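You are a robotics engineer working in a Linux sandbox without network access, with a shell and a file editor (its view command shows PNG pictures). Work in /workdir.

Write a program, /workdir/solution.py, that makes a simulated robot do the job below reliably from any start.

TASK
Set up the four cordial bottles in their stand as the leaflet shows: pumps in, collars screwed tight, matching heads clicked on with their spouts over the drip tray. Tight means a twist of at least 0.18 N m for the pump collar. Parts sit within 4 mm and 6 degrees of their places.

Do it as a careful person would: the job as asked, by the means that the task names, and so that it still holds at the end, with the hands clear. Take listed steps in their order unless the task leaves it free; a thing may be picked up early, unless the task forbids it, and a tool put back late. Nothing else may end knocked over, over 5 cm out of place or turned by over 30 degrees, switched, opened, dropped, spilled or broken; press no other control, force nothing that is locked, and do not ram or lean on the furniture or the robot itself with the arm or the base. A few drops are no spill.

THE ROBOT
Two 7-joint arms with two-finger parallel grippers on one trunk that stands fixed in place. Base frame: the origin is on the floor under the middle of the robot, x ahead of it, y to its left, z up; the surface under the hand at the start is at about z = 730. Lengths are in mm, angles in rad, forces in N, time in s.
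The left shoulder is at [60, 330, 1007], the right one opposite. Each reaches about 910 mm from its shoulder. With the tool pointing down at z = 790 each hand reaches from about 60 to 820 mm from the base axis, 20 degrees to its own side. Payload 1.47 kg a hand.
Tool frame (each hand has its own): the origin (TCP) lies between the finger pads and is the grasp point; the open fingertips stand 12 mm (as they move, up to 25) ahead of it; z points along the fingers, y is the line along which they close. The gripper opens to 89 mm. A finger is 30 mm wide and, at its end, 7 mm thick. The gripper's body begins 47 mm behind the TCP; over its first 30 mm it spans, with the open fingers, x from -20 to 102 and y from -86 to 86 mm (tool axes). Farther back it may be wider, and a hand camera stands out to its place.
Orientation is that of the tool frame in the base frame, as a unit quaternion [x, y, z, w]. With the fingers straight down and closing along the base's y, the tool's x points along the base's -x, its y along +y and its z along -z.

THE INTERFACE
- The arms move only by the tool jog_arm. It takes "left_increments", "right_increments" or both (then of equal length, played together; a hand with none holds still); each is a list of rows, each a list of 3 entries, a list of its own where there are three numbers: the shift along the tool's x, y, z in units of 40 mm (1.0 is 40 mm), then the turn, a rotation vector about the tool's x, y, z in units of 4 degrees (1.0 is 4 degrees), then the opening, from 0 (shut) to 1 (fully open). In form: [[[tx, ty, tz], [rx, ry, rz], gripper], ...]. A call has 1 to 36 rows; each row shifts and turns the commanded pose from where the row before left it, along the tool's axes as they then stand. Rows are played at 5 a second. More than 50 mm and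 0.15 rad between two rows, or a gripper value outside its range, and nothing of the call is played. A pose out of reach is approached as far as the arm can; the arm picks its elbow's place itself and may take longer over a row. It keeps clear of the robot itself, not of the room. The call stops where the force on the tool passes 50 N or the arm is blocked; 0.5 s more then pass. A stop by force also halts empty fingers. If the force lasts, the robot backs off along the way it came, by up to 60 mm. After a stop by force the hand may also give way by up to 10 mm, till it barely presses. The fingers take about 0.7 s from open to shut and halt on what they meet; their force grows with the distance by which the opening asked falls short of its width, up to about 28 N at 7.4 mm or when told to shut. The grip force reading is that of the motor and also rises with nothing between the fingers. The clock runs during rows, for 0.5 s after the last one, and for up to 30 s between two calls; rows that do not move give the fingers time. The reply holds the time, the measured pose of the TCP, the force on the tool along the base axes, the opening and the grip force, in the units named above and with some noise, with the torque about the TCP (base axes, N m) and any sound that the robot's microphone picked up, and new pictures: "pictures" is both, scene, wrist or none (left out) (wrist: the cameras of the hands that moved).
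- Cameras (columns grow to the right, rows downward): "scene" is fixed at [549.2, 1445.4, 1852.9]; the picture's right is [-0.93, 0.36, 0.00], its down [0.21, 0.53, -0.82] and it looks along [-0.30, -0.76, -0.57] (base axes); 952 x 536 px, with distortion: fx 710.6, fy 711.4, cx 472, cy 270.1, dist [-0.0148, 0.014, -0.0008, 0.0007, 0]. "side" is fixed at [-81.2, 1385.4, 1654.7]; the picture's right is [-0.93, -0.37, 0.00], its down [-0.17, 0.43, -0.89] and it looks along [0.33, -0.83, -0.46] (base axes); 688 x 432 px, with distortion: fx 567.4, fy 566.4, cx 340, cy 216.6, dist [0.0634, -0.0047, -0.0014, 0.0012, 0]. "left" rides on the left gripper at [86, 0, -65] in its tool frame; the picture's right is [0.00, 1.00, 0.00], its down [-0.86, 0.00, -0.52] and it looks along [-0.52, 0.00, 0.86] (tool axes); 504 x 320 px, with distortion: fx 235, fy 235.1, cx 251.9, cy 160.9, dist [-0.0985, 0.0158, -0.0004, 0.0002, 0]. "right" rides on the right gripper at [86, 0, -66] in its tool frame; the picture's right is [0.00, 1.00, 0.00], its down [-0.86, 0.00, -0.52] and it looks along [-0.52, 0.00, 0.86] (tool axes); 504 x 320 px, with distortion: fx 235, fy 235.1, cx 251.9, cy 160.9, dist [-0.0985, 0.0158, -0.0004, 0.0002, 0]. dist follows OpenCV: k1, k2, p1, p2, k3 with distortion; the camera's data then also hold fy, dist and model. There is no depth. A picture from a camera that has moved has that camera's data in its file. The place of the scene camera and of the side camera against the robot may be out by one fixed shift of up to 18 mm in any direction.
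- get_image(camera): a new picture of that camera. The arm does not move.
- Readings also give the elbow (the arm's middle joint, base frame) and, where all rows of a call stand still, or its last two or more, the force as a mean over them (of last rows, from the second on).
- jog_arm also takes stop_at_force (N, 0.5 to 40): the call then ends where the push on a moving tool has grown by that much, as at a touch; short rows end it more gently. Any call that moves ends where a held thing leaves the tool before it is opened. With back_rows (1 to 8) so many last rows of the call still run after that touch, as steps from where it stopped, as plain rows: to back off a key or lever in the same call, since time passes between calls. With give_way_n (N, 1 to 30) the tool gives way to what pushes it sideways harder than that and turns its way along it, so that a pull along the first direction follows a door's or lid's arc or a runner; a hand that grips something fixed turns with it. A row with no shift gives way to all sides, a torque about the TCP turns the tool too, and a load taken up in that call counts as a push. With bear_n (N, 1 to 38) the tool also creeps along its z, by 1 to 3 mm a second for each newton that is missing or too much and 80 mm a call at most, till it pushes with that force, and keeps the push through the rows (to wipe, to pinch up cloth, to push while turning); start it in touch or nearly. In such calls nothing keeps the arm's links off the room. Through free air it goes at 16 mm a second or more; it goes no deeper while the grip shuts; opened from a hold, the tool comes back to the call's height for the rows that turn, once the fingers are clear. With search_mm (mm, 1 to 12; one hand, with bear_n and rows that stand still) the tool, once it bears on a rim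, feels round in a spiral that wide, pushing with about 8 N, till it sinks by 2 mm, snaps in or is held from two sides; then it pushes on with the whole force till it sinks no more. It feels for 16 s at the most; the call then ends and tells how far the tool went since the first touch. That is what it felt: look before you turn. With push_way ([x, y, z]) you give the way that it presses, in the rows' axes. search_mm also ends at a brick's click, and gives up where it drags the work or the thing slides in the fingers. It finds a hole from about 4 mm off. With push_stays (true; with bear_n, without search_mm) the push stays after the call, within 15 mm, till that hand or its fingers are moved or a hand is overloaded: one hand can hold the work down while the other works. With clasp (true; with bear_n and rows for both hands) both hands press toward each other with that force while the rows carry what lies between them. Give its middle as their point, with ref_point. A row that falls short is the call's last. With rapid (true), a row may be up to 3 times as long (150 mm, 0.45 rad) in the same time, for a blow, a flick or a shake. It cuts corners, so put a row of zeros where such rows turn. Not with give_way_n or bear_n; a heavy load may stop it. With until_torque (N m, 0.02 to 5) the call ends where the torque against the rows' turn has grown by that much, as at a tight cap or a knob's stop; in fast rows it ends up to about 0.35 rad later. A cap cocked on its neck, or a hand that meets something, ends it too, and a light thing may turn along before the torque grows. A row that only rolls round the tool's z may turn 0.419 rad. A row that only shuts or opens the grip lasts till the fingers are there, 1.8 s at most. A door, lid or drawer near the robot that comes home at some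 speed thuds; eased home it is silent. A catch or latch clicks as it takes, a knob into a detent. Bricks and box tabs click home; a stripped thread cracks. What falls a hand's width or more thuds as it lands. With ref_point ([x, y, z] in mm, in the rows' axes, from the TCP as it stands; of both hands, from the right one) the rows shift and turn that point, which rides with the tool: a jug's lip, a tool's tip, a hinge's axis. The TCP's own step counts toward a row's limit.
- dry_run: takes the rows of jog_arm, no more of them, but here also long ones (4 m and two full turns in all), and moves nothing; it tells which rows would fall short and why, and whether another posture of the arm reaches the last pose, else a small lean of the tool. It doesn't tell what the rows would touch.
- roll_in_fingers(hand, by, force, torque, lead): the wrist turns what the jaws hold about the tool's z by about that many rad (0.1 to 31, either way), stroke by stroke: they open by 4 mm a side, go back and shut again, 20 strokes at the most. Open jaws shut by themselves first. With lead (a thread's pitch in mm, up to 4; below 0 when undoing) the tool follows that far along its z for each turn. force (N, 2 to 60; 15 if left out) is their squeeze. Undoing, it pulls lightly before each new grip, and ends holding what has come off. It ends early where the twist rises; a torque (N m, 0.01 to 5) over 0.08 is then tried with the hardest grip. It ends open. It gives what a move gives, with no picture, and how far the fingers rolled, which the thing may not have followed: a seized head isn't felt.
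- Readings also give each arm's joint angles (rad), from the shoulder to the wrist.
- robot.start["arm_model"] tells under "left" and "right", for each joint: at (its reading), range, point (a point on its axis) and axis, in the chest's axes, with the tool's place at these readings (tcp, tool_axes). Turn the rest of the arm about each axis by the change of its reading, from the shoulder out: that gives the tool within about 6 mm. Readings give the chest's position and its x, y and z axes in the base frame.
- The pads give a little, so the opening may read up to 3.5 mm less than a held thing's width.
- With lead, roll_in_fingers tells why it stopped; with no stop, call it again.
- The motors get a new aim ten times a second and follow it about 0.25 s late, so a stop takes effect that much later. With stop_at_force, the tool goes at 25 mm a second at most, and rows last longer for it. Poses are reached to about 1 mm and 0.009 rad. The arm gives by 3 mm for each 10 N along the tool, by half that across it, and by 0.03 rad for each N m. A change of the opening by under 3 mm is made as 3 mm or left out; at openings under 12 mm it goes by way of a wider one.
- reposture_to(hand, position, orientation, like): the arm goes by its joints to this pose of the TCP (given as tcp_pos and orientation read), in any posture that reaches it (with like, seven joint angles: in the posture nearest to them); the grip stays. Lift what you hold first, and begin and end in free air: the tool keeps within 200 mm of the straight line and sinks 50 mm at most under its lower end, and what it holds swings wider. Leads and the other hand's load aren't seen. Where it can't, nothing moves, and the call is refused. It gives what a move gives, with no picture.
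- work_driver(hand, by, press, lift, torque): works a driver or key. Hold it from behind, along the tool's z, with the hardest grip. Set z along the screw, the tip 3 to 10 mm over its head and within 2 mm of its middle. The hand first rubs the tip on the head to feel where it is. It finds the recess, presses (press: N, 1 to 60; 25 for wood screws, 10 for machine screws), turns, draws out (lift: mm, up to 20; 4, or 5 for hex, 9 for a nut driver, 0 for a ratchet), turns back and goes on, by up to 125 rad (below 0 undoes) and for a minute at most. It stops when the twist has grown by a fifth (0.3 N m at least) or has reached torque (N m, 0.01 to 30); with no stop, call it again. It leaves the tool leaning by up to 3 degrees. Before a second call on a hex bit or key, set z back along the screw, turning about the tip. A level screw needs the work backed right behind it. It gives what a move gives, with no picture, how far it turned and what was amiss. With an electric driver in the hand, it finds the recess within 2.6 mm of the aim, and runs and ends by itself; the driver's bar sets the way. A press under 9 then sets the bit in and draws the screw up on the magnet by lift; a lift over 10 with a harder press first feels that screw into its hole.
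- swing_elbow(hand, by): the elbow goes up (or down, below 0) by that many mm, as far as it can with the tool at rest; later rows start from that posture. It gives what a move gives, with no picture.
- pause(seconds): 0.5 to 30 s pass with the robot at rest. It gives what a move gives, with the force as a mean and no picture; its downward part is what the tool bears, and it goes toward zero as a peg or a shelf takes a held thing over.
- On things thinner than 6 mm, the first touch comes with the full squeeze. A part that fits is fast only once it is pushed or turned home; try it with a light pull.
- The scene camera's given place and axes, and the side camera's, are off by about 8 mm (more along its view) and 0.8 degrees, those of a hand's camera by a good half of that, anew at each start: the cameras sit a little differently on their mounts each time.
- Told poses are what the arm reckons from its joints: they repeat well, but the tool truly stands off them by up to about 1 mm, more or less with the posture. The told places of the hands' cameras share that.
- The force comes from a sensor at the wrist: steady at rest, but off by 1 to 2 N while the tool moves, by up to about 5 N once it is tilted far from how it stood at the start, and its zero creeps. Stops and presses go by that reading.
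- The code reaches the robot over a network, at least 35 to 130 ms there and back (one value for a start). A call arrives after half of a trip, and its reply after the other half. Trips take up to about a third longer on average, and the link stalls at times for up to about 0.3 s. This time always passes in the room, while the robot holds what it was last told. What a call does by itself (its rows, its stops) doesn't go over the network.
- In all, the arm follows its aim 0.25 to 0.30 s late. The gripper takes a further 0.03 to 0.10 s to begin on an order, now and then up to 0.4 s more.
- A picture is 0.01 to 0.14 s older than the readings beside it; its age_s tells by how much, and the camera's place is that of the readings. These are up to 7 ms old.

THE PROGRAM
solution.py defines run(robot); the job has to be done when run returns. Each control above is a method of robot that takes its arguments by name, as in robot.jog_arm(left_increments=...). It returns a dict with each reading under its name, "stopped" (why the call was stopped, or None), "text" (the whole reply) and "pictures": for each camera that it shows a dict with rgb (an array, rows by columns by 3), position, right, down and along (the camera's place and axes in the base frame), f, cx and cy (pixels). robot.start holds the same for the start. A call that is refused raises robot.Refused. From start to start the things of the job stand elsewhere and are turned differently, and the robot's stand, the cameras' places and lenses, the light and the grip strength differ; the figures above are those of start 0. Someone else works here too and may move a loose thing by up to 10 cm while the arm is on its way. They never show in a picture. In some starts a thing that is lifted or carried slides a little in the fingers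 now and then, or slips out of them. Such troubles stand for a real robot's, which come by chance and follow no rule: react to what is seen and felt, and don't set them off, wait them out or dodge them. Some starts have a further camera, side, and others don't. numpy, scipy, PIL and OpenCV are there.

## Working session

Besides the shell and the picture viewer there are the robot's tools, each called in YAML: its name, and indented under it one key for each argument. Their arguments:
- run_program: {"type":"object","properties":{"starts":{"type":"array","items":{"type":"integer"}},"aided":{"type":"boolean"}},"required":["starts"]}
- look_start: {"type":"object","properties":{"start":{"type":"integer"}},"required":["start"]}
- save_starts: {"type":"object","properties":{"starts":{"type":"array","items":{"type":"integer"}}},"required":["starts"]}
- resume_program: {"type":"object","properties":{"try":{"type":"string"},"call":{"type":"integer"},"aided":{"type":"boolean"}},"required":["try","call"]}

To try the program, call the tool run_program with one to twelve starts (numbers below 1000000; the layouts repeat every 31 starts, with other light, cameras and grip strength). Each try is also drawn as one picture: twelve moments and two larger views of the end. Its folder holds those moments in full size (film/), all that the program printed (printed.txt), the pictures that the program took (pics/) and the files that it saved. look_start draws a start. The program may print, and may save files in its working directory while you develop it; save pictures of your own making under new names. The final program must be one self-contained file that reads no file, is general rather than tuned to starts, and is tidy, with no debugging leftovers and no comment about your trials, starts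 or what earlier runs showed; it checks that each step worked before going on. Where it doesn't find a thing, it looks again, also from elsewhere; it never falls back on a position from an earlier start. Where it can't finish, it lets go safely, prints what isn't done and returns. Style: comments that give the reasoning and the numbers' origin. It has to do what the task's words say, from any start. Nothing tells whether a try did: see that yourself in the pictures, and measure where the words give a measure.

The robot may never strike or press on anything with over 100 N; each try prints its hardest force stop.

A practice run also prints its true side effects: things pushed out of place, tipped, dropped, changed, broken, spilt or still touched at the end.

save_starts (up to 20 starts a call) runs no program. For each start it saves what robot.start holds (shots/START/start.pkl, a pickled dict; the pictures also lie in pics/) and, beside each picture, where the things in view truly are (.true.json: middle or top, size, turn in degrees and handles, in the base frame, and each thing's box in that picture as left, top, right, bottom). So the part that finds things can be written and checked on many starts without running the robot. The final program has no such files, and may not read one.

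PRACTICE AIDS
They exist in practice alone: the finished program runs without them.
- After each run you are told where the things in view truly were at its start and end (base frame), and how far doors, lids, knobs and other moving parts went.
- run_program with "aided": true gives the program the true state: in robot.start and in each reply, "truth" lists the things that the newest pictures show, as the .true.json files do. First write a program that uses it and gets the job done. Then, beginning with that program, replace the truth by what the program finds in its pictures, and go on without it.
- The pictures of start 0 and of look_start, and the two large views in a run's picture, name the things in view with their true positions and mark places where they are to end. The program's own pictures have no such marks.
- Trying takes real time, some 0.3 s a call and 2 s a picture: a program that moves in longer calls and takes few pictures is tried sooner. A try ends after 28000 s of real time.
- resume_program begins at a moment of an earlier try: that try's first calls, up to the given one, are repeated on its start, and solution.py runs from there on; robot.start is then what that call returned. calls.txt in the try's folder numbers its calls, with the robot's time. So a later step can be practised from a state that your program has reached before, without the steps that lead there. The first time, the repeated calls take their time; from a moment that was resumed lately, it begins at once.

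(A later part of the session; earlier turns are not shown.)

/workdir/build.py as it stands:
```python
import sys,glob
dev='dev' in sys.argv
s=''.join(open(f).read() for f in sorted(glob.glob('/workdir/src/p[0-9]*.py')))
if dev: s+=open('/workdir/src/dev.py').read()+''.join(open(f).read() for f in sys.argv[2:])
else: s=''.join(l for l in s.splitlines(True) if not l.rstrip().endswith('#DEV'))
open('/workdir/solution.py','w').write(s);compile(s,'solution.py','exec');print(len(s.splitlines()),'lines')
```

run_program:
  starts: [32,35,36,43,46,50,55,57]
  aided: true

```text
start 32: the program ran to its end; ended at 2699 s after 1020 calls; force stops 0; side effects: pb pump1 on the floor; pb collar2 on the floor; pb head red on the floor; picture: runs/041_start32/film.png
truly, at the start (base frame, mm): bottle stand middle [563.0, -51.0, 758.0], turned -16.0 degrees; cordial bottle middle [629.0, 335.0, 807.0], turned -74.0 degrees; pump middle [700.0, -237.0, 825.0], turned -90.0 degrees; cordial bottle middle [501.0, 324.0, 807.0], turned 83.0 degrees; pump middle [700.0, -299.0, 825.0], turned -90.0 degrees; cordial bottle middle [531.0, 193.0, 807.0], turned 143.0 degrees; pump middle [700.0, -361.0, 825.0], turned -90.0 degrees; cordial bottle middle [443.0, 222.0, 807.0], turned 64.0 degrees; pump middle [700.0, -423.0, 825.0], turned -90.0 degrees; pump collar middle [628.0, -210.0, 745.0], turned -70.0 degrees; pump head middle [502.0, -297.0, 748.0], turned -90.0 degrees; pump collar middle [571.0, -348.0, 745.0], turned -83.0 degrees; pump head middle [482.0, -483.0, 748.0], turned -2.0 degrees; pump collar middle [426.0, -292.0, 743.0], turned 86.0 degrees; pump head middle [601.0, -283.0, 748.0], turned -73.0 degrees; pump collar middle [675.0,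 -480.0, 743.0], turned 77.0 degrees
truly, at the end (base frame, mm): 
['ok', 'ok', 'FAIL', 'ok', 'FAIL', 'FAIL', 'FAIL']

start 35: the program ran to its end; ended at 2680 s after 1186 calls; force stops 0; side effects: pb pump4 is still touched; picture: runs/041_start35/film.png
truly, at the start (base frame, mm): bottle stand middle [597.0, 137.0, 758.0], turned -86.0 degrees; cordial bottle middle [589.0, 485.0, 807.0], turned 179.0 degrees; pump middle [689.0, -89.0, 825.0], turned -92.0 degrees; cordial bottle middle [497.0, 478.0, 807.0], turned -48.0 degrees; pump middle [686.0, -151.0, 825.0], turned -92.0 degrees; cordial bottle middle [621.0, 341.0, 807.0], turned 121.0 degrees; pump middle [683.0, -213.0, 825.0], turned -92.0 degrees; cordial bottle middle [483.0, 381.0, 807.0], turned 87.0 degrees; pump middle [681.0, -275.0, 825.0], turned -92.0 degrees; pump collar middle [600.0, -91.0, 745.0], turned 86.0 degrees; pump head middle [428.0, -122.0, 748.0], turned -101.0 degrees; pump collar middle [571.0, -155.0, 745.0], turned -126.0 degrees; pump head middle [492.0, -303.0, 752.0], turned -176.0 degrees; pump collar middle [571.0, -241.0, 745.0], turned 26.0 degrees; pump head middle [471.0, -51.0, 748.0], turned -166.0 degrees; pump collar middle [585.0, -330.0, 743.0], turned 23.0 degrees
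truly, at the end (base frame, mm): bottle stand middle [597.0, 137.0, 758.0], turned -86.0 degrees; cordial bottle middle [618.0, 244.0, 817.0], turned 92.0 degrees; pump middle [677.0, -89.0, 825.0], turned 11.0 degrees; cordial bottle middle [622.0, 175.0, 817.0], turned -177.0 degrees; pump middle [676.0, -149.0, 825.0], turned -91.0 degrees; cordial bottle middle [627.0, 105.0, 817.0], turned 2.0 degrees; pump middle [674.0, -211.0, 825.0], turned -91.0 degrees; cordial bottle middle [631.0, 34.0, 817.0], turned 93.0 degrees; pump middle [673.0, -274.0, 964.0], turned -172.0 degrees; pump collar middle [594.0, -178.0, 745.0], turned 85.0 degrees; pump head middle [461.0, 380.0, 748.0], turned -86.0 degrees; pump collar middle [548.0, -127.0, 745.0], turned -25.0 degrees; pump head middle [494.0, -304.0, 742.0], turned -178.0 degrees; pump collar middle [554.0, -244.0, 745.0], turned 31.0 degrees; pump head middle [477.0, -77.0, 748.0], turned -86.0 degrees; pump collar middle [598.0, -73.0, 745.0], turned -26.0 degrees
['ok', 'ok', 'ok', 'ok', 'ok', 'ok', 'ok']
The right hand stays where it is: something is in the way of setting the pump down.

start 36: the program ran to its end; ended at 1807 s after 788 calls; force stops 0; side effects: pb pump1 on the floor; pb collar1 on the floor; picture: runs/041_start36/film.png
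truly, at the start (base frame, mm): bottle stand middle [633.0, 128.0, 758.0], turned -94.0 degrees; cordial bottle middle [622.0, 487.0, 807.0], turned 94.0 degrees; pump middle [700.0, -93.0, 825.0], turned -89.0 degrees; cordial bottle middle [503.0, 366.0, 807.0], turned 71.0 degrees; pump middle [701.0, -155.0, 825.0], turned -89.0 degrees; cordial bottle middle [610.0, 349.0, 807.0], turned -45.0 degrees; pump middle [702.0, -216.0, 825.0], turned -89.0 degrees; cordial bottle middle [445.0, 445.0, 807.0], turned -92.0 degrees; pump middle [703.0, -278.0, 825.0], turned -89.0 degrees; pump collar middle [506.0, -96.0, 745.0], turned -4.0 degrees; pump head middle [493.0, -151.0, 748.0], turned 97.0 degrees; pump collar middle [601.0, -153.0, 745.0], turned -89.0 degrees; pump head middle [473.0, -323.0, 748.0], turned 48.0 degrees; pump collar middle [602.0, -221.0, 745.0], turned -89.0 degrees; pump head middle [468.0, 0.0, 742.0], turned -137.0 degrees; pump collar middle [592.0, -302.0, 745.0], turned -67.0 degrees
truly, at the end (base frame, mm): bottle stand middle [633.0, 128.0, 758.0], turned -94.0 degrees; cordial bottle middle [668.0, 229.0, 817.0], turned -4.0 degrees; pump middle [301.0, 130.0, 9.0], turned 60.0 degrees; cordial bottle middle [662.0, 160.0, 817.0], turned -3.0 degrees; pump middle [703.0, -154.0, 825.0], turned -89.0 degrees; cordial bottle middle [659.0, 90.0, 817.0], turned 176.0 degrees; pump middle [703.0, -216.0, 825.0], turned -89.0 degrees; cordial bottle middle [653.0, 20.0, 817.0], turned -94.0 degrees; pump middle [704.0, -278.0, 825.0], turned -89.0 degrees; pump collar middle [1078.0, 1020.0, 9.0], turned 87.0 degrees; pump head middle [494.0, -150.0, 748.0], turned 97.0 degrees; pump collar middle [603.0, -153.0, 745.0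], turned -89.0 degrees; pump head middle [474.0, -322.0, 748.0], turned 48.0 degrees; pump collar middle [603.0, -221.0, 745.0], turned -89.0 degrees; pump head middle [551.0, -86.0, 748.0], turned -94.0 degrees; pump collar middle [592.0, -302.0, 745.0], turned -67.0 degrees
['ok', 'ok', 'ok', 'ok', 'FAIL', 'ok', 'FAIL']

start 43: the program ran to its end; ended at 4018 s after 1531 calls; force stops 0; side effects: pb head teal on the floor; pb pump3 on the floor; picture: runs/041_start43/film.png
truly, at the start (base frame, mm): bottle stand middle [440.0, 121.0, 758.0], turned 171.0 degrees; cordial bottle middle [470.0, 440.0, 807.0], turned -120.0 degrees; pump middle [550.0, -137.0, 825.0], turned -90.0 degrees; cordial bottle middle [302.0, 357.0, 807.0], turned -62.0 degrees; pump middle [550.0, -199.0, 825.0], turned -90.0 degrees; cordial bottle middle [343.0, 479.0, 807.0], turned 129.0 degrees; pump middle [550.0, -261.0, 825.0], turned -90.0 degrees; cordial bottle middle [473.0, 327.0, 807.0], turned -91.0 degrees; pump middle [550.0, -323.0, 825.0], turned -90.0 degrees; pump collar middle [449.0, -203.0, 745.0], turned -91.0 degrees; pump head middle [369.0, -176.0, 748.0], turned 101.0 degrees; pump collar middle [277.0, -161.0, 743.0], turned 120.0 degrees; pump head middle [353.0, -374.0, 748.0], turned 19.0 degrees; pump collar middle [486.0, -264.0, 745.0], turned -93.0 degrees; pump head middle [342.0, -261.0, 748.0], turned -69.0 degrees; pump collar middle [432.0, -348.0, 745.0], turned 58.0 degrees
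truly, at the end (base frame, mm): bottle stand middle [440.0, 121.0, 758.0], turned 171.0 degrees; cordial bottle middle [540.0, 76.0, 817.0], turned -99.0 degrees; pump middle [547.0, -138.0, 825.0], turned -90.0 degrees; cordial bottle middle [470.0, 88.0, 817.0], turned -100.0 degrees; pump middle [548.0, -200.0, 825.0], turned -90.0 degrees; cordial bottle middle [402.0, 101.0, 817.0], turned 81.0 degrees; pump middle [325.0, 35.0, 9.0], turned 88.0 degrees; cordial bottle middle [333.0, 111.0, 817.0], turned -99.0 degrees; pump middle [548.0, -324.0, 825.0], turned -90.0 degrees; pump collar middle [503.0, 69.0, 803.0], turned -99.0 degrees; pump head middle [-902.0, -182.0, 9.0], turned 56.0 degrees; pump collar middle [277.0, -162.0, 743.0], turned 118.0 degrees; pump head middle [352.0, -377.0, 748.0], turned 19.0 degrees; pump collar middle [484.0, -265.0, 745.0], turned -93.0 degrees; pump head middle [340.0, -263.0, 748.0], turned -69.0 degrees; pump collar middle [431.0, -350.0, 745.0], turned 59.0 degrees
['ok', 'FAIL', 'FAIL', 'ok', 'FAIL']

start 46: the program ran to its end; ended at 4164 s after 1448 calls; force stops 0; side effects: none; picture: runs/041_start46/film.png
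truly, at the start (base frame, mm): bottle stand middle [527.0, 99.0, 758.0], turned 168.0 degrees; cordial bottle middle [491.0, 416.0, 807.0], turned -139.0 degrees; pump middle [655.0, -93.0, 825.0], turned -90.0 degrees; cordial bottle middle [435.0, 554.0, 807.0], turned -94.0 degrees; pump middle [655.0, -155.0, 825.0], turned -90.0 degrees; cordial bottle middle [555.0, 317.0, 807.0], turned -111.0 degrees; pump middle [655.0, -217.0, 825.0], turned -90.0 degrees; cordial bottle middle [588.0, 400.0, 807.0], turned 12.0 degrees; pump middle [654.0, -279.0, 825.0], turned -90.0 degrees; pump collar middle [525.0, -70.0, 745.0], turned 94.0 degrees; pump head middle [503.0, -188.0, 748.0], turned 137.0 degrees; pump collar middle [587.0, -69.0, 745.0], turned -160.0 degrees; pump head middle [418.0, -288.0, 748.0], turned -46.0 degrees; pump collar middle [578.0, -265.0, 745.0], turned 104.0 degrees; pump head middle [439.0, -77.0, 748.0], turned 17.0 degrees; pump collar middle [507.0, -288.0, 745.0], turned -177.0 degrees
truly, at the end (base frame, mm): bottle stand middle [528.0, 99.0, 758.0], turned 168.0 degrees; cordial bottle middle [626.0, 51.0, 817.0], turned 168.0 degrees; pump middle [618.0, -92.0, 825.0], turned -90.0 degrees; cordial bottle middle [556.0, 65.0, 817.0], turned -101.0 degrees; pump middle [618.0, -154.0, 825.0], turned -90.0 degrees; cordial bottle middle [488.0, 78.0, 817.0], turned 168.0 degrees; pump middle [619.0, -215.0, 825.0], turned -29.0 degrees; cordial bottle middle [418.0, 94.0, 817.0], turned -11.0 degrees; pump middle [619.0, -277.0, 825.0], turned -90.0 degrees; pump collar middle [551.0, 59.0, 889.0], turned 88.0 degrees; pump head middle [683.0, 26.0, 739.0], turned 108.0 degrees; pump collar middle [549.0, -69.0, 745.0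], turned -159.0 degrees; pump head middle [383.0, -289.0, 748.0], turned -46.0 degrees; pump collar middle [540.0, -267.0, 745.0], turned 105.0 degrees; pump head middle [544.0, 161.0, 752.0], turned -173.0 degrees; pump collar middle [1118.0, 403.0, 748.0], turned 26.0 degrees
['ok', 'FAIL', 'FAIL', 'ok', 'FAIL', 'ok', 'ok']

start 50: the program ran to its end; ended at 2100 s after 930 calls; force stops 0; side effects: none; picture: runs/041_start50/film.png
truly, at the start (base frame, mm): bottle stand middle [469.0, 78.0, 758.0], turned -89.0 degrees; cordial bottle middle [403.0, 504.0, 807.0], turned 84.0 degrees; pump middle [600.0, -137.0, 825.0], turned -90.0 degrees; cordial bottle middle [396.0, 406.0, 807.0], turned -14.0 degrees; pump middle [600.0, -199.0, 825.0], turned -90.0 degrees; cordial bottle middle [359.0, 317.0, 807.0], turned 1.0 degrees; pump middle [600.0, -261.0, 825.0], turned -90.0 degrees; cordial bottle middle [505.0, 397.0, 807.0], turned 88.0 degrees; pump middle [600.0, -323.0, 825.0], turned -90.0 degrees; pump collar middle [536.0, -142.0, 745.0], turned -23.0 degrees; pump head middle [365.0, -219.0, 748.0], turned 82.0 degrees; pump collar middle [460.0, -141.0, 745.0], turned 132.0 degrees; pump head middle [329.0, -341.0, 742.0], turned 178.0 degrees; pump collar middle [517.0, -261.0, 745.0], turned 109.0 degrees; pump head middle [380.0, -121.0, 748.0], turned 123.0 degrees; pump collar middle [549.0, -322.0, 745.0], turned 178.0 degrees
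truly, at the end (base frame, mm): bottle stand middle [468.0, 78.0, 758.0], turned -89.0 degrees; cordial bottle middle [494.0, 184.0, 817.0], turned 0.0 degrees; pump middle [561.0, -137.0, 825.0], turned -90.0 degrees; cordial bottle middle [496.0, 113.0, 817.0], turned -89.0 degrees; pump middle [562.0, -199.0, 825.0], turned -90.0 degrees; cordial bottle middle [496.0, 43.0, 817.0], turned -89.0 degrees; pump middle [563.0, -260.0, 825.0], turned 162.0 degrees; cordial bottle middle [496.0, -27.0, 817.0], turned 91.0 degrees; pump middle [563.0, -323.0, 825.0], turned -90.0 degrees; pump collar middle [504.0, -152.0, 745.0], turned 0.0 degrees; pump head middle [344.0, -158.0, 748.0], turned -125.0 degrees; pump collar middle [432.0, -230.0, 745.0], turned 57.0 degrees; pump head middle [360.0, 295.0, 748.0], turned 1.0 degrees; pump collar middle [434.0, -331.0, 745.0], turned -42.0 degrees; pump head middle [417.0, -147.0, 748.0], turned -47.0 degrees; pump collar middle [505.0, 398.0, 745.0], turned -91.0 degrees
['ok', 'ok', 'ok', 'ok', 'ok', 'ok', 'ok']

start 55: the program ran to its end; ended at 2989 s after 1083 calls; force stops 0; side effects: pb head teal on the floor; pb head red on the floor; pb pump2 is still touched; picture: runs/041_start55/film.png
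truly, at the start (base frame, mm): bottle stand middle [438.0, 53.0, 758.0], turned -175.0 degrees; cordial bottle middle [367.0, 400.0, 807.0], turned -92.0 degrees; pump middle [550.0, -187.0, 825.0], turned -90.0 degrees; cordial bottle middle [416.0, 287.0, 807.0], turned -40.0 degrees; pump middle [550.0, -249.0, 825.0], turned -90.0 degrees; cordial bottle middle [500.0, 288.0, 807.0], turned -87.0 degrees; pump middle [550.0, -311.0, 825.0], turned -90.0 degrees; cordial bottle middle [305.0, 214.0, 807.0], turned 39.0 degrees; pump middle [550.0, -373.0, 825.0], turned -90.0 degrees; pump collar middle [438.0, -278.0, 745.0], turned 7.0 degrees; pump head middle [366.0, -248.0, 748.0], turned 149.0 degrees; pump collar middle [362.0, -136.0, 744.0], turned 154.0 degrees; pump head middle [296.0, -414.0, 748.0], turned -82.0 degrees; pump collar middle [500.0, -310.0, 745.0], turned -177.0 degrees; pump head middle [286.0, -150.0, 742.0], turned -11.0 degrees; pump collar middle [423.0, -424.0, 744.0], turned -27.0 degrees
truly, at the end (base frame, mm): bottle stand middle [438.0, 53.0, 758.0], turned -175.0 degrees; cordial bottle middle [545.0, 34.0, 817.0], turned -84.0 degrees; pump middle [551.0, -187.0, 825.0], turned -90.0 degrees; cordial bottle middle [476.0, 29.0, 817.0], turned 5.0 degrees; pump middle [173.0, 2.0, 746.0], turned -84.0 degrees; cordial bottle middle [406.0, 22.0, 817.0], turned -85.0 degrees; pump middle [551.0, -311.0, 825.0], turned -90.0 degrees; cordial bottle middle [336.0, 17.0, 817.0], turned 5.0 degrees; pump middle [551.0, -249.0, 825.0], turned 142.0 degrees; pump collar middle [449.0, 100.0, 761.0], turned 2.0 degrees; pump head middle [445.0, -215.0, 12.0], turned 117.0 degrees; pump collar middle [421.0, -280.0, 745.0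], turned -116.0 degrees; pump head middle [296.0, -414.0, 748.0], turned -82.0 degrees; pump collar middle [501.0, -310.0, 745.0], turned -177.0 degrees; pump head middle [387.0, -57.0, 9.0], turned -98.0 degrees; pump collar middle [423.0, -424.0, 744.0], turned -28.0 degrees
['FAIL', 'FAIL', 'FAIL', 'ok', 'ok', 'FAIL', 'ok']

start 57: the program ran to its end; ended at 2168 s after 894 calls; force stops 0; side effects: none; picture: runs/041_start57/film.png
truly, at the start (base frame, mm): bottle stand middle [441.0, 125.0, 758.0], turned -91.0 degrees; cordial bottle middle [441.0, 544.0, 807.0], turned 108.0 degrees; pump middle [550.0, -87.0, 825.0], turned -90.0 degrees; cordial bottle middle [319.0, 526.0, 807.0], turned 49.0 degrees; pump middle [550.0, -149.0, 825.0], turned -90.0 degrees; cordial bottle middle [458.0, 403.0, 807.0], turned 61.0 degrees; pump middle [550.0, -211.0, 825.0], turned -90.0 degrees; cordial bottle middle [303.0, 339.0, 807.0], turned 17.0 degrees; pump middle [550.0, -273.0, 825.0], turned -90.0 degrees; pump collar middle [283.0, -98.0, 744.0], turned -103.0 degrees; pump head middle [352.0, -147.0, 748.0], turned -90.0 degrees; pump collar middle [439.0, -68.0, 745.0], turned 160.0 degrees; pump head middle [275.0, -291.0, 742.0], turned -169.0 degrees; pump collar middle [476.0, -214.0, 745.0], turned 97.0 degrees; pump head middle [289.0, 14.0, 742.0], turned 107.0 degrees; pump collar middle [484.0, -303.0, 745.0], turned -25.0 degrees
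truly, at the end (base frame, mm): bottle stand middle [441.0, 125.0, 758.0], turned -91.0 degrees; cordial bottle middle [471.0, 229.0, 817.0], turned -2.0 degrees; pump middle [547.0, -123.0, 825.0], turned -82.0 degrees; cordial bottle middle [470.0, 159.0, 817.0], turned -93.0 degrees; pump middle [557.0, -183.0, 825.0], turned -8.0 degrees; cordial bottle middle [469.0, 90.0, 817.0], turned -2.0 degrees; pump middle [565.0, -245.0, 825.0], turned -82.0 degrees; cordial bottle middle [468.0, 19.0, 817.0], turned -91.0 degrees; pump middle [574.0, -306.0, 825.0], turned -83.0 degrees; pump collar middle [274.0, -143.0, 743.0], turned -161.0 degrees; pump head middle [441.0, -199.0, 748.0], turned 44.0 degrees; pump collar middle [409.0, 108.0, 761.0], turned 180.0 degrees; pump head middle [372.0, -293.0, 748.0], turned -163.0 degrees; pump collar middle [493.0, -260.0, 745.0], turned 105.0 degrees; pump head middle [289.0, 14.0, 742.0], turned 107.0 degrees; pump collar middle [514.0, -347.0, 745.0], turned -17.0 degrees
['ok', 'ok', 'ok', 'ok', 'FAIL', 'ok', 'ok']
```

```bash
cd /workdir && ls runs | tail -15 && cp -r src src_bak_041 && python3 build.py && awk 'length>118' solution.py && wc -l solution.py
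```

```text
035_start281
035_start282
036_start273
037_start273
038_start273
039_start273
040_start274
041_start32
041_start35
041_start36
041_start43
041_start46
041_start50
041_start55
041_start57
1968 lines
            top, back = (min(200 - 200 / part.nearness(point + 200 * out, point[None], 0)[0], 30) for out in (UP, -way))
                for share, rise, off in ((0, 0, 0), (0, 25, 0), (0, 25, 40), (0.3, 0, 0), (0.65, 0, 0), (1, 0, 0), (1, 25, 40)):
1968 solution.py
```

```bash
cd /workdir && cat src/p4_hands.py
```

```text
# ---------------------------------------------------------------- grasping

# The tool's pose in the part's frame; `frame` has y across the pads and z along the part.
Grasp = collections.namedtuple("Grasp", "cost width pose frame by_foot")
# The tool's pose on a part, and the direction that it comes from and leaves in.
Stance = collections.namedtuple("Stance", "cost arm grasp tool way", defaults=[None] * 4)
NO_STANCE = Stance(np.inf)

# Bands that the pads can take: frame, width, lower and upper end, turns of the hand.
# Parts that lie the wrong way up are taken by the foot, which leaves their top to the other hand.
FOOT = turn("y", 180)
BANDS = {BOTTLE: [(shift(), 52, 85, 114, [0]), (shift(), 52, 62, 91, [0]), (FOOT, 52, -55, -26, [0]),
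                  (FOOT, 64.5, -55, -26, [30, 45, 60]), (FOOT, 59, -55, -26, [15, 75])],    # by its corners
         PUMP: [(shift(), 15, 127, 142, [0]), (FOOT, 16.6, -116, -106, [0]),
                (FOOT, 6.4, -72, -68, [0]), (FOOT, 6.4, -47, -43, [0])],                    # by its tube
         COLLAR: [(shift(), 35.6, 5, 19, [0]), (FOOT, 35.6, -8, 0, [0])],
         HEAD: [(shift(), 25.6, 11, 25, range(10, 360, 20)), (FOOT, 21.5, -7, 0, range(0, 360, 15))],
         STAND: [(shift(y=POCKET_Y), 16, 40, 56, [90, 270]),        # the wall between two pockets, or an end
                 *((shift(x, POCKET_Y), 79, 30, 56, [0, 180]) for x in (-130, 130))],
         RACK: [(shift(), 30, 112, 130, [0])]}
ALIKE = {BOTTLE: 90, PUMP: 20, COLLAR: 15, HEAD: 360, STAND: 360, RACK: 180}    # turns that change nothing
DEPTH = {BOTTLE: 40, PUMP: 122, COLLAR: 48, HEAD: 11}       # from first overlap to the seat
GAPE = 16           # how much wider than a part the fingers open
HOVER = 65          # how far from a part a hand stops to look
RAKE = 50           # how far a part is drawn out of a corner: half the hand's width
BACK_OFF = collections.defaultdict(lambda: 40, {BOTTLE: 90})    # a bottle's top is up to 80 above the fingertips


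def mat_of(rack):
    """The rack's pose, turned so that its mat lies toward -y. The two are one piece;
    the mat is 280 wide and reaches 260 toward the robot."""
    return rack @ turn("z", 180 * (rack[0, 1] < 0))


def cheapest(stances):
    return min(stances, key=lambda stance: stance.cost, default=NO_STANCE)


@functools.lru_cache(None)
def grasps(shape):
    """Ways to hold a shape, plainest first. The hand may lean about the line that it closes
    along, or stand back; the pads' lowest corner never passes the band's lower end."""
    found = []
    for rank, (origin, width, low, high, spins) in enumerate(BANDS[shape]):
        by_foot, half = origin is FOOT, (high - low) / 2
        leans, backs = (range(-90, 91, 15), [0]) if by_foot else (range(-90, 31, 15), [0, 3, 6])
        for spin, lean, back in itertools.product(spins, leans, backs):
            sine, cosine = np.sin(np.radians(lean)), np.cos(np.radians(lean))
            x = (14.6 - half) * sine        # a pad is 29.2 wide and ends 1.4 short of the tip
            height = low + max(half, half * cosine + (14.6 - abs(x)) * abs(sine))
            frame = origin @ shift(z=height) @ turn("z", spin)
            pose = frame @ tool_at(0, 0, 0, 0, lean) @ shift(-x, 0, 1.4 + half - back - tip_of(width))
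            cost = max(lean / 3, -lean / 5) + 1.5 * back + 6 * rank + (shape is HEAD) * (spin % 180 - 90) ** 2 / 150
            in_pockets = shape is STAND and rank == 0       # which its model leaves out
            if in_pockets or hand_shape(round(width + 4)).gap(apply(inv(pose), shape.skin)).min() > 1:
                found.append(Grasp(cost, width, pose, frame, by_foot))
    return sorted(found, key=lambda grasp: grasp.cost)


@functools.lru_cache(None)
def rakes():
    """Poses of the shut hand, upright or tilted any way, with the edge that leads along x at the origin."""
    poses = []
    for tilt, yaw in itertools.product((0, 20, 40, 60), range(0, 360, 90)):
        for toward in range(0, 360, 45) if tilt else [0]:
            pose = turn("zyz", (-toward, tilt, toward)) @ tool_at(0, 0, 0, yaw)
            x, y, z = apply(pose, hand_shape(0).points).T
            low = z < z.min() + 4
            poses.append(shift(-x[low].max(), -y[low].mean(), -z.min()) @ pose)
    return np.array(poses)


class Hands(Scene):
    """Taking things, and bringing them into a hold that suits the place they go to."""

    def __init__(self, robot):
        super().__init__(robot)
        self.spots = []     # where parts have stood level, so that another can be set there

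    def stance(self, arm, grasp, part, pose, rise=HOVER, slanted=False, obstacles=None):
        """The best way to have the hand on a part at that pose, with a straight way of
        `rise` to it: from above or, if it may be `slanted`, along the fingers."""
        if obstacles is None:
            obstacles = self.known(part)
        tools = [pose @ turn("z", spin) @ grasp.pose for spin in range(0, 360, ALIKE[part.shape])]
        options = [(tool, UP) for tool in tools if tool[2, 2] < 0.1]
        options += [(tool, -tool[:3, 2]) for tool in tools if slanted and -0.99 < tool[2, 2] < 0.1]
        if not options:
            return NO_STANCE
        poses = np.array([[raised(tool, h, way) for h in np.linspace(0, rise, 5)] for tool, way in options])
        joints, reached = arm.solve(poses.reshape(-1, 4, 4))
        joints = joints.reshape(-1, 5, 7)
        usable = np.flatnonzero(reached.reshape(-1, 5).all(1) & (np.ptp(joints[..., 6], axis=1) < 1))
        room, opening = np.full(len(options), 12.0), min(grasp.width + GAPE, OPEN)
        floor = min(part.at(pose).lowest, TABLE + TRAY) if tilt_of(pose) > 60 else MAT     # what it fell on
        for level in range(5):
            if len(usable):
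                room[usable] = np.minimum(
                    room[usable], self.clearance(arm, joints[usable, level], opening, obstacles, floor))
                usable = usable[room[usable] > 2.5]
        top = part.at(pose).middle + 0.4 * part.shape.high[2] * max(pose[2, 2], 0) * UP
        cost = (12 - room) ** 2 / 6 + 0.3 * abs(joints[:, 0, 6]) \
            + 10 * self.hidden(top, (poses[:, 3] @ arm.mount)[:, :3, 3], obstacles)
        for tool in part.failed:
            cost += 8 * ramp(norm((poses[:, 0] - tool) @ (40, 0, -40, 1)), 40, 0)
        return cheapest(Stance(cost[i], arm, grasp, *options[i]) for i in usable)

    def placing(self, arm, grasp, part, goal):
        return NO_STANCE if grasp.by_foot else self.stance(arm, grasp, part, goal, DEPTH[part.shape] + 25)

    def plan(self, part, pose, goal=None, detours=True, limit=np.inf):
        """How to take a part at that pose so that it gets to the goal most simply: straight
        there, or else by way of the table or of the other hand."""
        best = Stance(limit)
        seated = pose[2, 3] > MAT + 4 and tilt_of(pose) < 10
        rise = max(HOVER, seated * (DEPTH.get(part.shape, 0) + 15))
        for grasp, arm in itertools.product(grasps(part.shape), self.arms):
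            if grasp.cost + 60 * grasp.by_foot >= best.cost:
                continue
            stance = self.stance(arm, grasp, part, pose, rise, not seated)
            cost = grasp.cost + stance.cost
            if goal is not None and cost < best.cost:
                detour = 60 if grasp.by_foot else 20 if grasp.pose[2, 2] < -0.4 else np.inf
                cost += min(self.placing(arm, grasp, part, goal).cost, detour if detours else np.inf)
            if cost < best.cost:
                best = stance._replace(cost=cost)
        return best if best.arm else NO_STANCE

    def review(self, part, views):
        """Correct a loose part's pose from close views. It may have been moved between them, so
        the newest one that shows its place has to bear it out by itself as well. But glare can hide
        it close up: if a look round has found it again just where it was missed, it is there."""
        if part.base:
            self.refit(part.base, views)
        before, group, others = part.middle, [part] + self.riders(part), self.known(*(arm.load for arm in self.arms))
        newest = [view for view in views if len(outline(part, view, others)[0]) > 40][-1:] or views
        missed = not self.refit(part, views) or norm(part.middle - before) > 8 \
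            or agreement(group, newest, others) < agreement(group, views, others) / 2
        if missed and norm(part.missed_at - before) > 5:
            part.missed_at = before
            raise Mishap(f"the {part.name} is not where it was")

    def take(self, part, stance, review):
        """Close the fingers on a part, looking twice on the way. False if the part
        turns out to lie so differently that the grasp has to be chosen anew."""
        _, arm, grasp, tool, way = stance
        planned, views = part.pose, []
        on_part = inv(planned) @ tool
        part.failed.append(tool)
        arm.grip(grasp.width + GAPE)
        self.travel(arm, raised(tool, HOVER, way))
        for height in (28, 0):
            views.append(self.view(arm))
            review(part, views)
            aim = part.pose @ on_part
            if norm(to_step(inv(tool) @ aim) * (1, 1, 1, 70, 70, 40)) > 8:
                arm.jog(raised(tool, HOVER, way))
                return False
            arm.jog(raised(aim, height, way), stop_at_force=TOUCH)
            if norm((arm.pose - raised(aim, height, way))[:3, 3]) > 3.5:
                arm.jog(raised(tool, HOVER, way))
                raise Mishap(f"the fingers met something on their way to the {part.name}")
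        arm.grip(0)
        if abs(arm.width - grasp.width) > 3:
            arm.grip(0)         # the fingers start late now and then
        if abs(arm.width - grasp.width) > 3:
            arm.grip(max(arm.width, grasp.width) + GAPE)
            arm.jog(raised(aim, HOVER, way))
            raise Mishap(f"the fingers did not close on the {part.name}")
        # The pads have centred and squared the part; in the other ways it is as last seen.
        arm.hold = from_step(to_step(inv(arm.pose) @ aim) * (1, 0, 1, 0, 1, 0)) @ inv(grasp.pose)
        arm.load, arm.grasp, part.base = part, grasp, None
        part.failed.clear()
        return True

    @staticmethod
    def let_go(arm, way=UP):
        """Open and draw back till the fingers are clear of the part."""
        shape, arm.load = arm.load and arm.load.shape, None
        arm.grip(arm.grasp.width + GAPE)
        arm.jog(raised(arm.pose, BACK_OFF[shape], way))

    def slide(self, thing, goal):
        """Draw the stand, or the rack with its mat, a little way along the table."""
        for _ in range(3):
            around = self.known(thing, *self.riders(thing))
            stances = (self.stance(arm, grasp, thing, thing.pose) for grasp in grasps(thing.shape)
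                       for arm in self.arms if self.stance(arm, grasp, thing, goal, obstacles=around).arm)
            stance = cheapest(itertools.islice((stance for stance in stances if stance.arm), 4))
            if stance.arm:
                self.park(self.other_arm(stance.arm))
                if self.take(thing, stance, self.review):
                    stance.arm.load = None      # it is never lifted
                    stance.arm.jog(goal @ inv(thing.pose) @ stance.arm.pose, stop_at_force=20)
                    self.let_go(stance.arm)
                    self.move(thing, goal)
                    self.survey()
                    return

    def ways_out(self, part):
        """Free directions for a part, each with a cost for the room that a hand would lack after the move."""
        others, ways, gone = self.known(part), ring(1, 0), np.linspace(0, RAKE, 8)[:, None]
        paths = apply(part.pose, part.shape.skin) + gone[..., None, None] * ways[:, None]
        gaps = self.gaps(paths, others)
        free = (gaps > min(gaps[0, 0], 0) - 1 - 0.1 * gone).all(0)      # it may glance along a wall
        room = self.gaps(paths[-1, :, ::4, None] + np.outer((25, 60, 100), UP), others, 80.0).mean(1)
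        cost = 4 * self.peril(paths[-1]) + 2 * ways[:, 0] + (80 - room) / 3
        return [(cost[i], ways[i]) for i in np.argsort(cost) if free[i]]

    def stroke(self, part):
        """The best start for raking a part out, with the whole move as its way. The fingertips
        come down behind the part or, for lack of room, on its far shoulder or on its back."""
        others, floor, best = self.known(part), min(part.lowest, TABLE + TRAY) - 1, NO_STANCE
        length = part.shape.high[2]
        axis = apply(part.pose, np.outer(np.linspace(0, length, int(length / 40) + 3)[1:-1], UP))
        for (lack, way), point in itertools.product(self.ways_out(part)[::3], axis):
            top, back = (min(200 - 200 / part.nearness(point + 200 * out, point[None], 0)[0], 30) for out in (UP, -way))
            for (risk, behind, above), arm in itertools.product(
                    ((0, back + 4, -3), (5, 0.6 * back, top / 2), (12, -5, top - 3)), self.arms):
                # Chance has a say, so that a stroke that did nothing is not simply repeated.
                cost = lack + risk + norm(point - part.middle) / 15 + 12 * (1 + rakes()[:, 2, 2]) \
                    + 2 * abs(rakes()[:, 0, 0]) + np.random.uniform(0, 4)
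                start = point - behind * way + max(above, floor + 3 - point[2]) * UP
                tools = shift(*start) @ turn("z", np.degrees(np.arctan2(way[1], way[0]))) @ rakes()
                move, usable = (max(behind, 0) + RAKE) * way, np.flatnonzero(cost < best.cost)
                for share, rise, off in ((0, 0, 0), (0, 25, 0), (0, 25, 40), (0.3, 0, 0), (0.65, 0, 0), (1, 0, 0), (1, 25, 40)):
                    if len(usable):
                        joints, reached = arm.solve(shift(*share * move + rise * UP) @ tools[usable] @ shift(z=-off))
                        usable = usable[reached & (self.clearance(arm, joints, 0, others, floor) > 2.5)]
                best = cheapest([best, *(Stance(cost[i], arm, None, tools[i], move) for i in usable)])
        return best

    def rake(self, part):
        """Draw a part that lies in a corner into the open with the shut fingertips, if that can be done."""
        _, arm, _, tool, move = NO_STANCE if part.base else self.stroke(part)
        if arm:
            self.park(self.other_arm(arm))
            arm.grip(0)
            self.travel(arm, raised(tool, 25) @ shift(z=-40))
            if not arm.jog(raised(tool, 25), stop_at_force=TOUCH)["stopped"]:
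                # In rows of 1 mm, so as not to flick it away. On its back they need a push of some 4 N.
                if arm.play([raised(tool, -z) for z in range(26)], stop_at_force=TOUCH / 2)["stopped"]:
                    arm.jog(raised(arm.pose, -1.5))
                arm.jog(shift(*move) @ arm.pose, stop_at_force=TOUCH + 4)
            arm.jog(raised(arm.pose, 25) @ shift(z=-40), stop_at_force=TOUCH + 4)
            part.pose, part.failed = None, []
            raise Mishap(f"the {part.name} had to be raked out")

    def pick(self, part, goal):
        for _ in range(4):
            stance = self.plan(part, part.pose, goal)
            if not stance.arm:
                break
            arm = stance.arm
            self.park(self.other_arm(arm))
            if self.take(part, stance, self.review):
                part.lay, tool, width = part.pose, arm.pose, arm.width
                seated = part.pose[2, 3] > MAT + 4 and tilt_of(part.pose) < 10
                if abs(part.pose[2, :3]).max() > 0.999 and part.lowest < MAT + 2:
                    self.spots.append(np.r_[(part.pose @ (0, 0, part.shape.high[2] / 2, 1))[:2], part.lowest])
                if arm.jog(raised(arm.pose, max(HOVER, seated * (DEPTH[part.shape] + 15)), stance.way))["stopped"]:
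                    raise Mishap(f"lifting the {part.name} failed")
                if abs(arm.width - width) > 1 and not seated:       # it hangs by an edge: back down with it
                    arm.jog(tool, stop_at_force=TOUCH / 2)
                    self.let_go(arm, stance.way)
                    raise Mishap(f"the {part.name} has slid in the fingers")
                self.view(arm)
                return
        raise Mishap(f"no hand can get at the {part.name}")

    def set_down(self, arm, goal, more=(), keep_free=()):
        """Stand the held part on a free spot, or a pump in the rack, or leave it at one of
        `more` poses, so that it can go to the goal from there."""
        part, best, mat = arm.load, NO_STANCE, mat_of(self.rack.pose)
        if part.shape is PUMP:
            base, rise, poses = self.rack, DEPTH[PUMP] + 25, [self.rack.pose @ shift(x, 0, 8) for x in SLOT_X]
        else:
            spots = [(mat @ (x, y, 0, 1))[:3] for y in (-130, -80, -180) for x in (0, 50, -50, 100, -100)]
            spots += [spot for spot in self.spots if abs(apply(inv(mat), spot[None])[0, 0]) > 170]
            base, rise, poses = None, HOVER, [shift(*spot) @ turn("z", yaw_of(self.stand.pose) + yaw)
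                                              for spot in spots for yaw in range(0, ALIKE[part.shape], 45)]
        around = [*self.known(part, base), *keep_free]
        poses = [pose for pose in poses if self.gaps(apply(pose, part.shape.skin)[None], around) > 20]
        for pose in [*poses, *more]:
            if best.cost > 4:
                stance = self.stance(arm, arm.grasp, part, pose, rise)
                if stance.cost < best.cost:
                    onward = min(self.plan(part, pose, goal, False, min(best.cost - stance.cost, 20)).cost, 50)
                    best = cheapest([best, stance._replace(cost=stance.cost + onward)])
        if not best.arm:
            raise Mishap(f"there is no place to set the {part.name} down")
        self.park(self.other_arm(arm))
        self.travel(arm, raised(best.tool, rise))
        self.view(arm)
        tool = best.tool @ inv(arm.grasp.pose) @ inv(arm.hold)
        arm.jog(raised(tool, rise - 20))
        arm.jog(raised(tool, -8), stop_at_force=TOUCH / 2)
        if arm.pose[2, 3] > tool[2, 3] + 15:
            arm.jog(raised(tool, rise))
            raise Mishap(f"something is in the way of setting the {part.name} down")
        self.let_go(arm)
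        part.pose, part.base = best.tool @ inv(arm.grasp.pose), base

    def hand_over(self, giver, goal):
        """Hold the part out level between the two arms, for the other hand to take its top."""
        part, taker, best, offer = giver.load, self.other_arm(giver), NO_STANCE, None
        toward = turn("x", -90 if giver.side == "right" else 90)
        poses = np.array([shift(x, 0, 1040) @ toward @ turn("z", roll) @ inv(giver.hold)
                          for x in (420, 500) for roll in range(0, 360, 30)])
        joints, reached = giver.solve(poses)
        reached &= giver.solve(poses @ shift(z=-BACK_OFF[part.shape]), 0.3)[1]
        opened = Thing("hand", hand_shape(round(giver.width + GAPE)))
        for tool in poses[reached & (self.room(giver, joints) > 15)]:
            obstacles = self.known(part) + [giver.hand().at(tool), opened.at(tool)]
            for grasp in grasps(part.shape):
                if grasp.cost < min(best.cost, 10) and grasp.pose[2, 2] < -0.99:
                    stance = self.stance(taker, grasp, part, tool @ giver.hold, HOVER, True, obstacles)
                    if grasp.cost + stance.cost < best.cost:
                        best, offer = stance._replace(cost=grasp.cost + stance.cost), tool
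        if not best.arm:
            raise Mishap(f"the hands cannot pass the {part.name}")

        def review(part, views):
            others = self.known(part) + [giver.hand()]
            seen = fitted(part, views, shift(*part.middle), [2] * 3 + [0.02] * 3, others)
            dev_fit("offer", part, seen, [agreement(seen, views, others)], views, others)  #DEV
            part.pose = seen.pose

        self.park(taker)
        self.travel(giver, offer)
        self.view(giver)
        if self.take(part, best._replace(way=-best.tool[:3, 2]), review):
            self.let_go(giver, -giver.pose[:3, 2])
            self.park(giver)
            self.view(taker)

    def fetch(self, part, goal):
        """Get a part into a hand that can set it at the goal, and give the stance for that."""
        for _ in range(8):
            arm = self.holder(part)
            if arm is None:
                self.pick(part, goal)
            elif arm.grasp.by_foot:
                self.hand_over(arm, goal)
            else:
                stance = self.placing(arm, arm.grasp._replace(pose=inv(arm.hold)), part, goal)
                if stance.arm:
                    return stance
                self.set_down(arm, goal)
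        raise Mishap(f"the {part.name} could not be got into a good hold")
```

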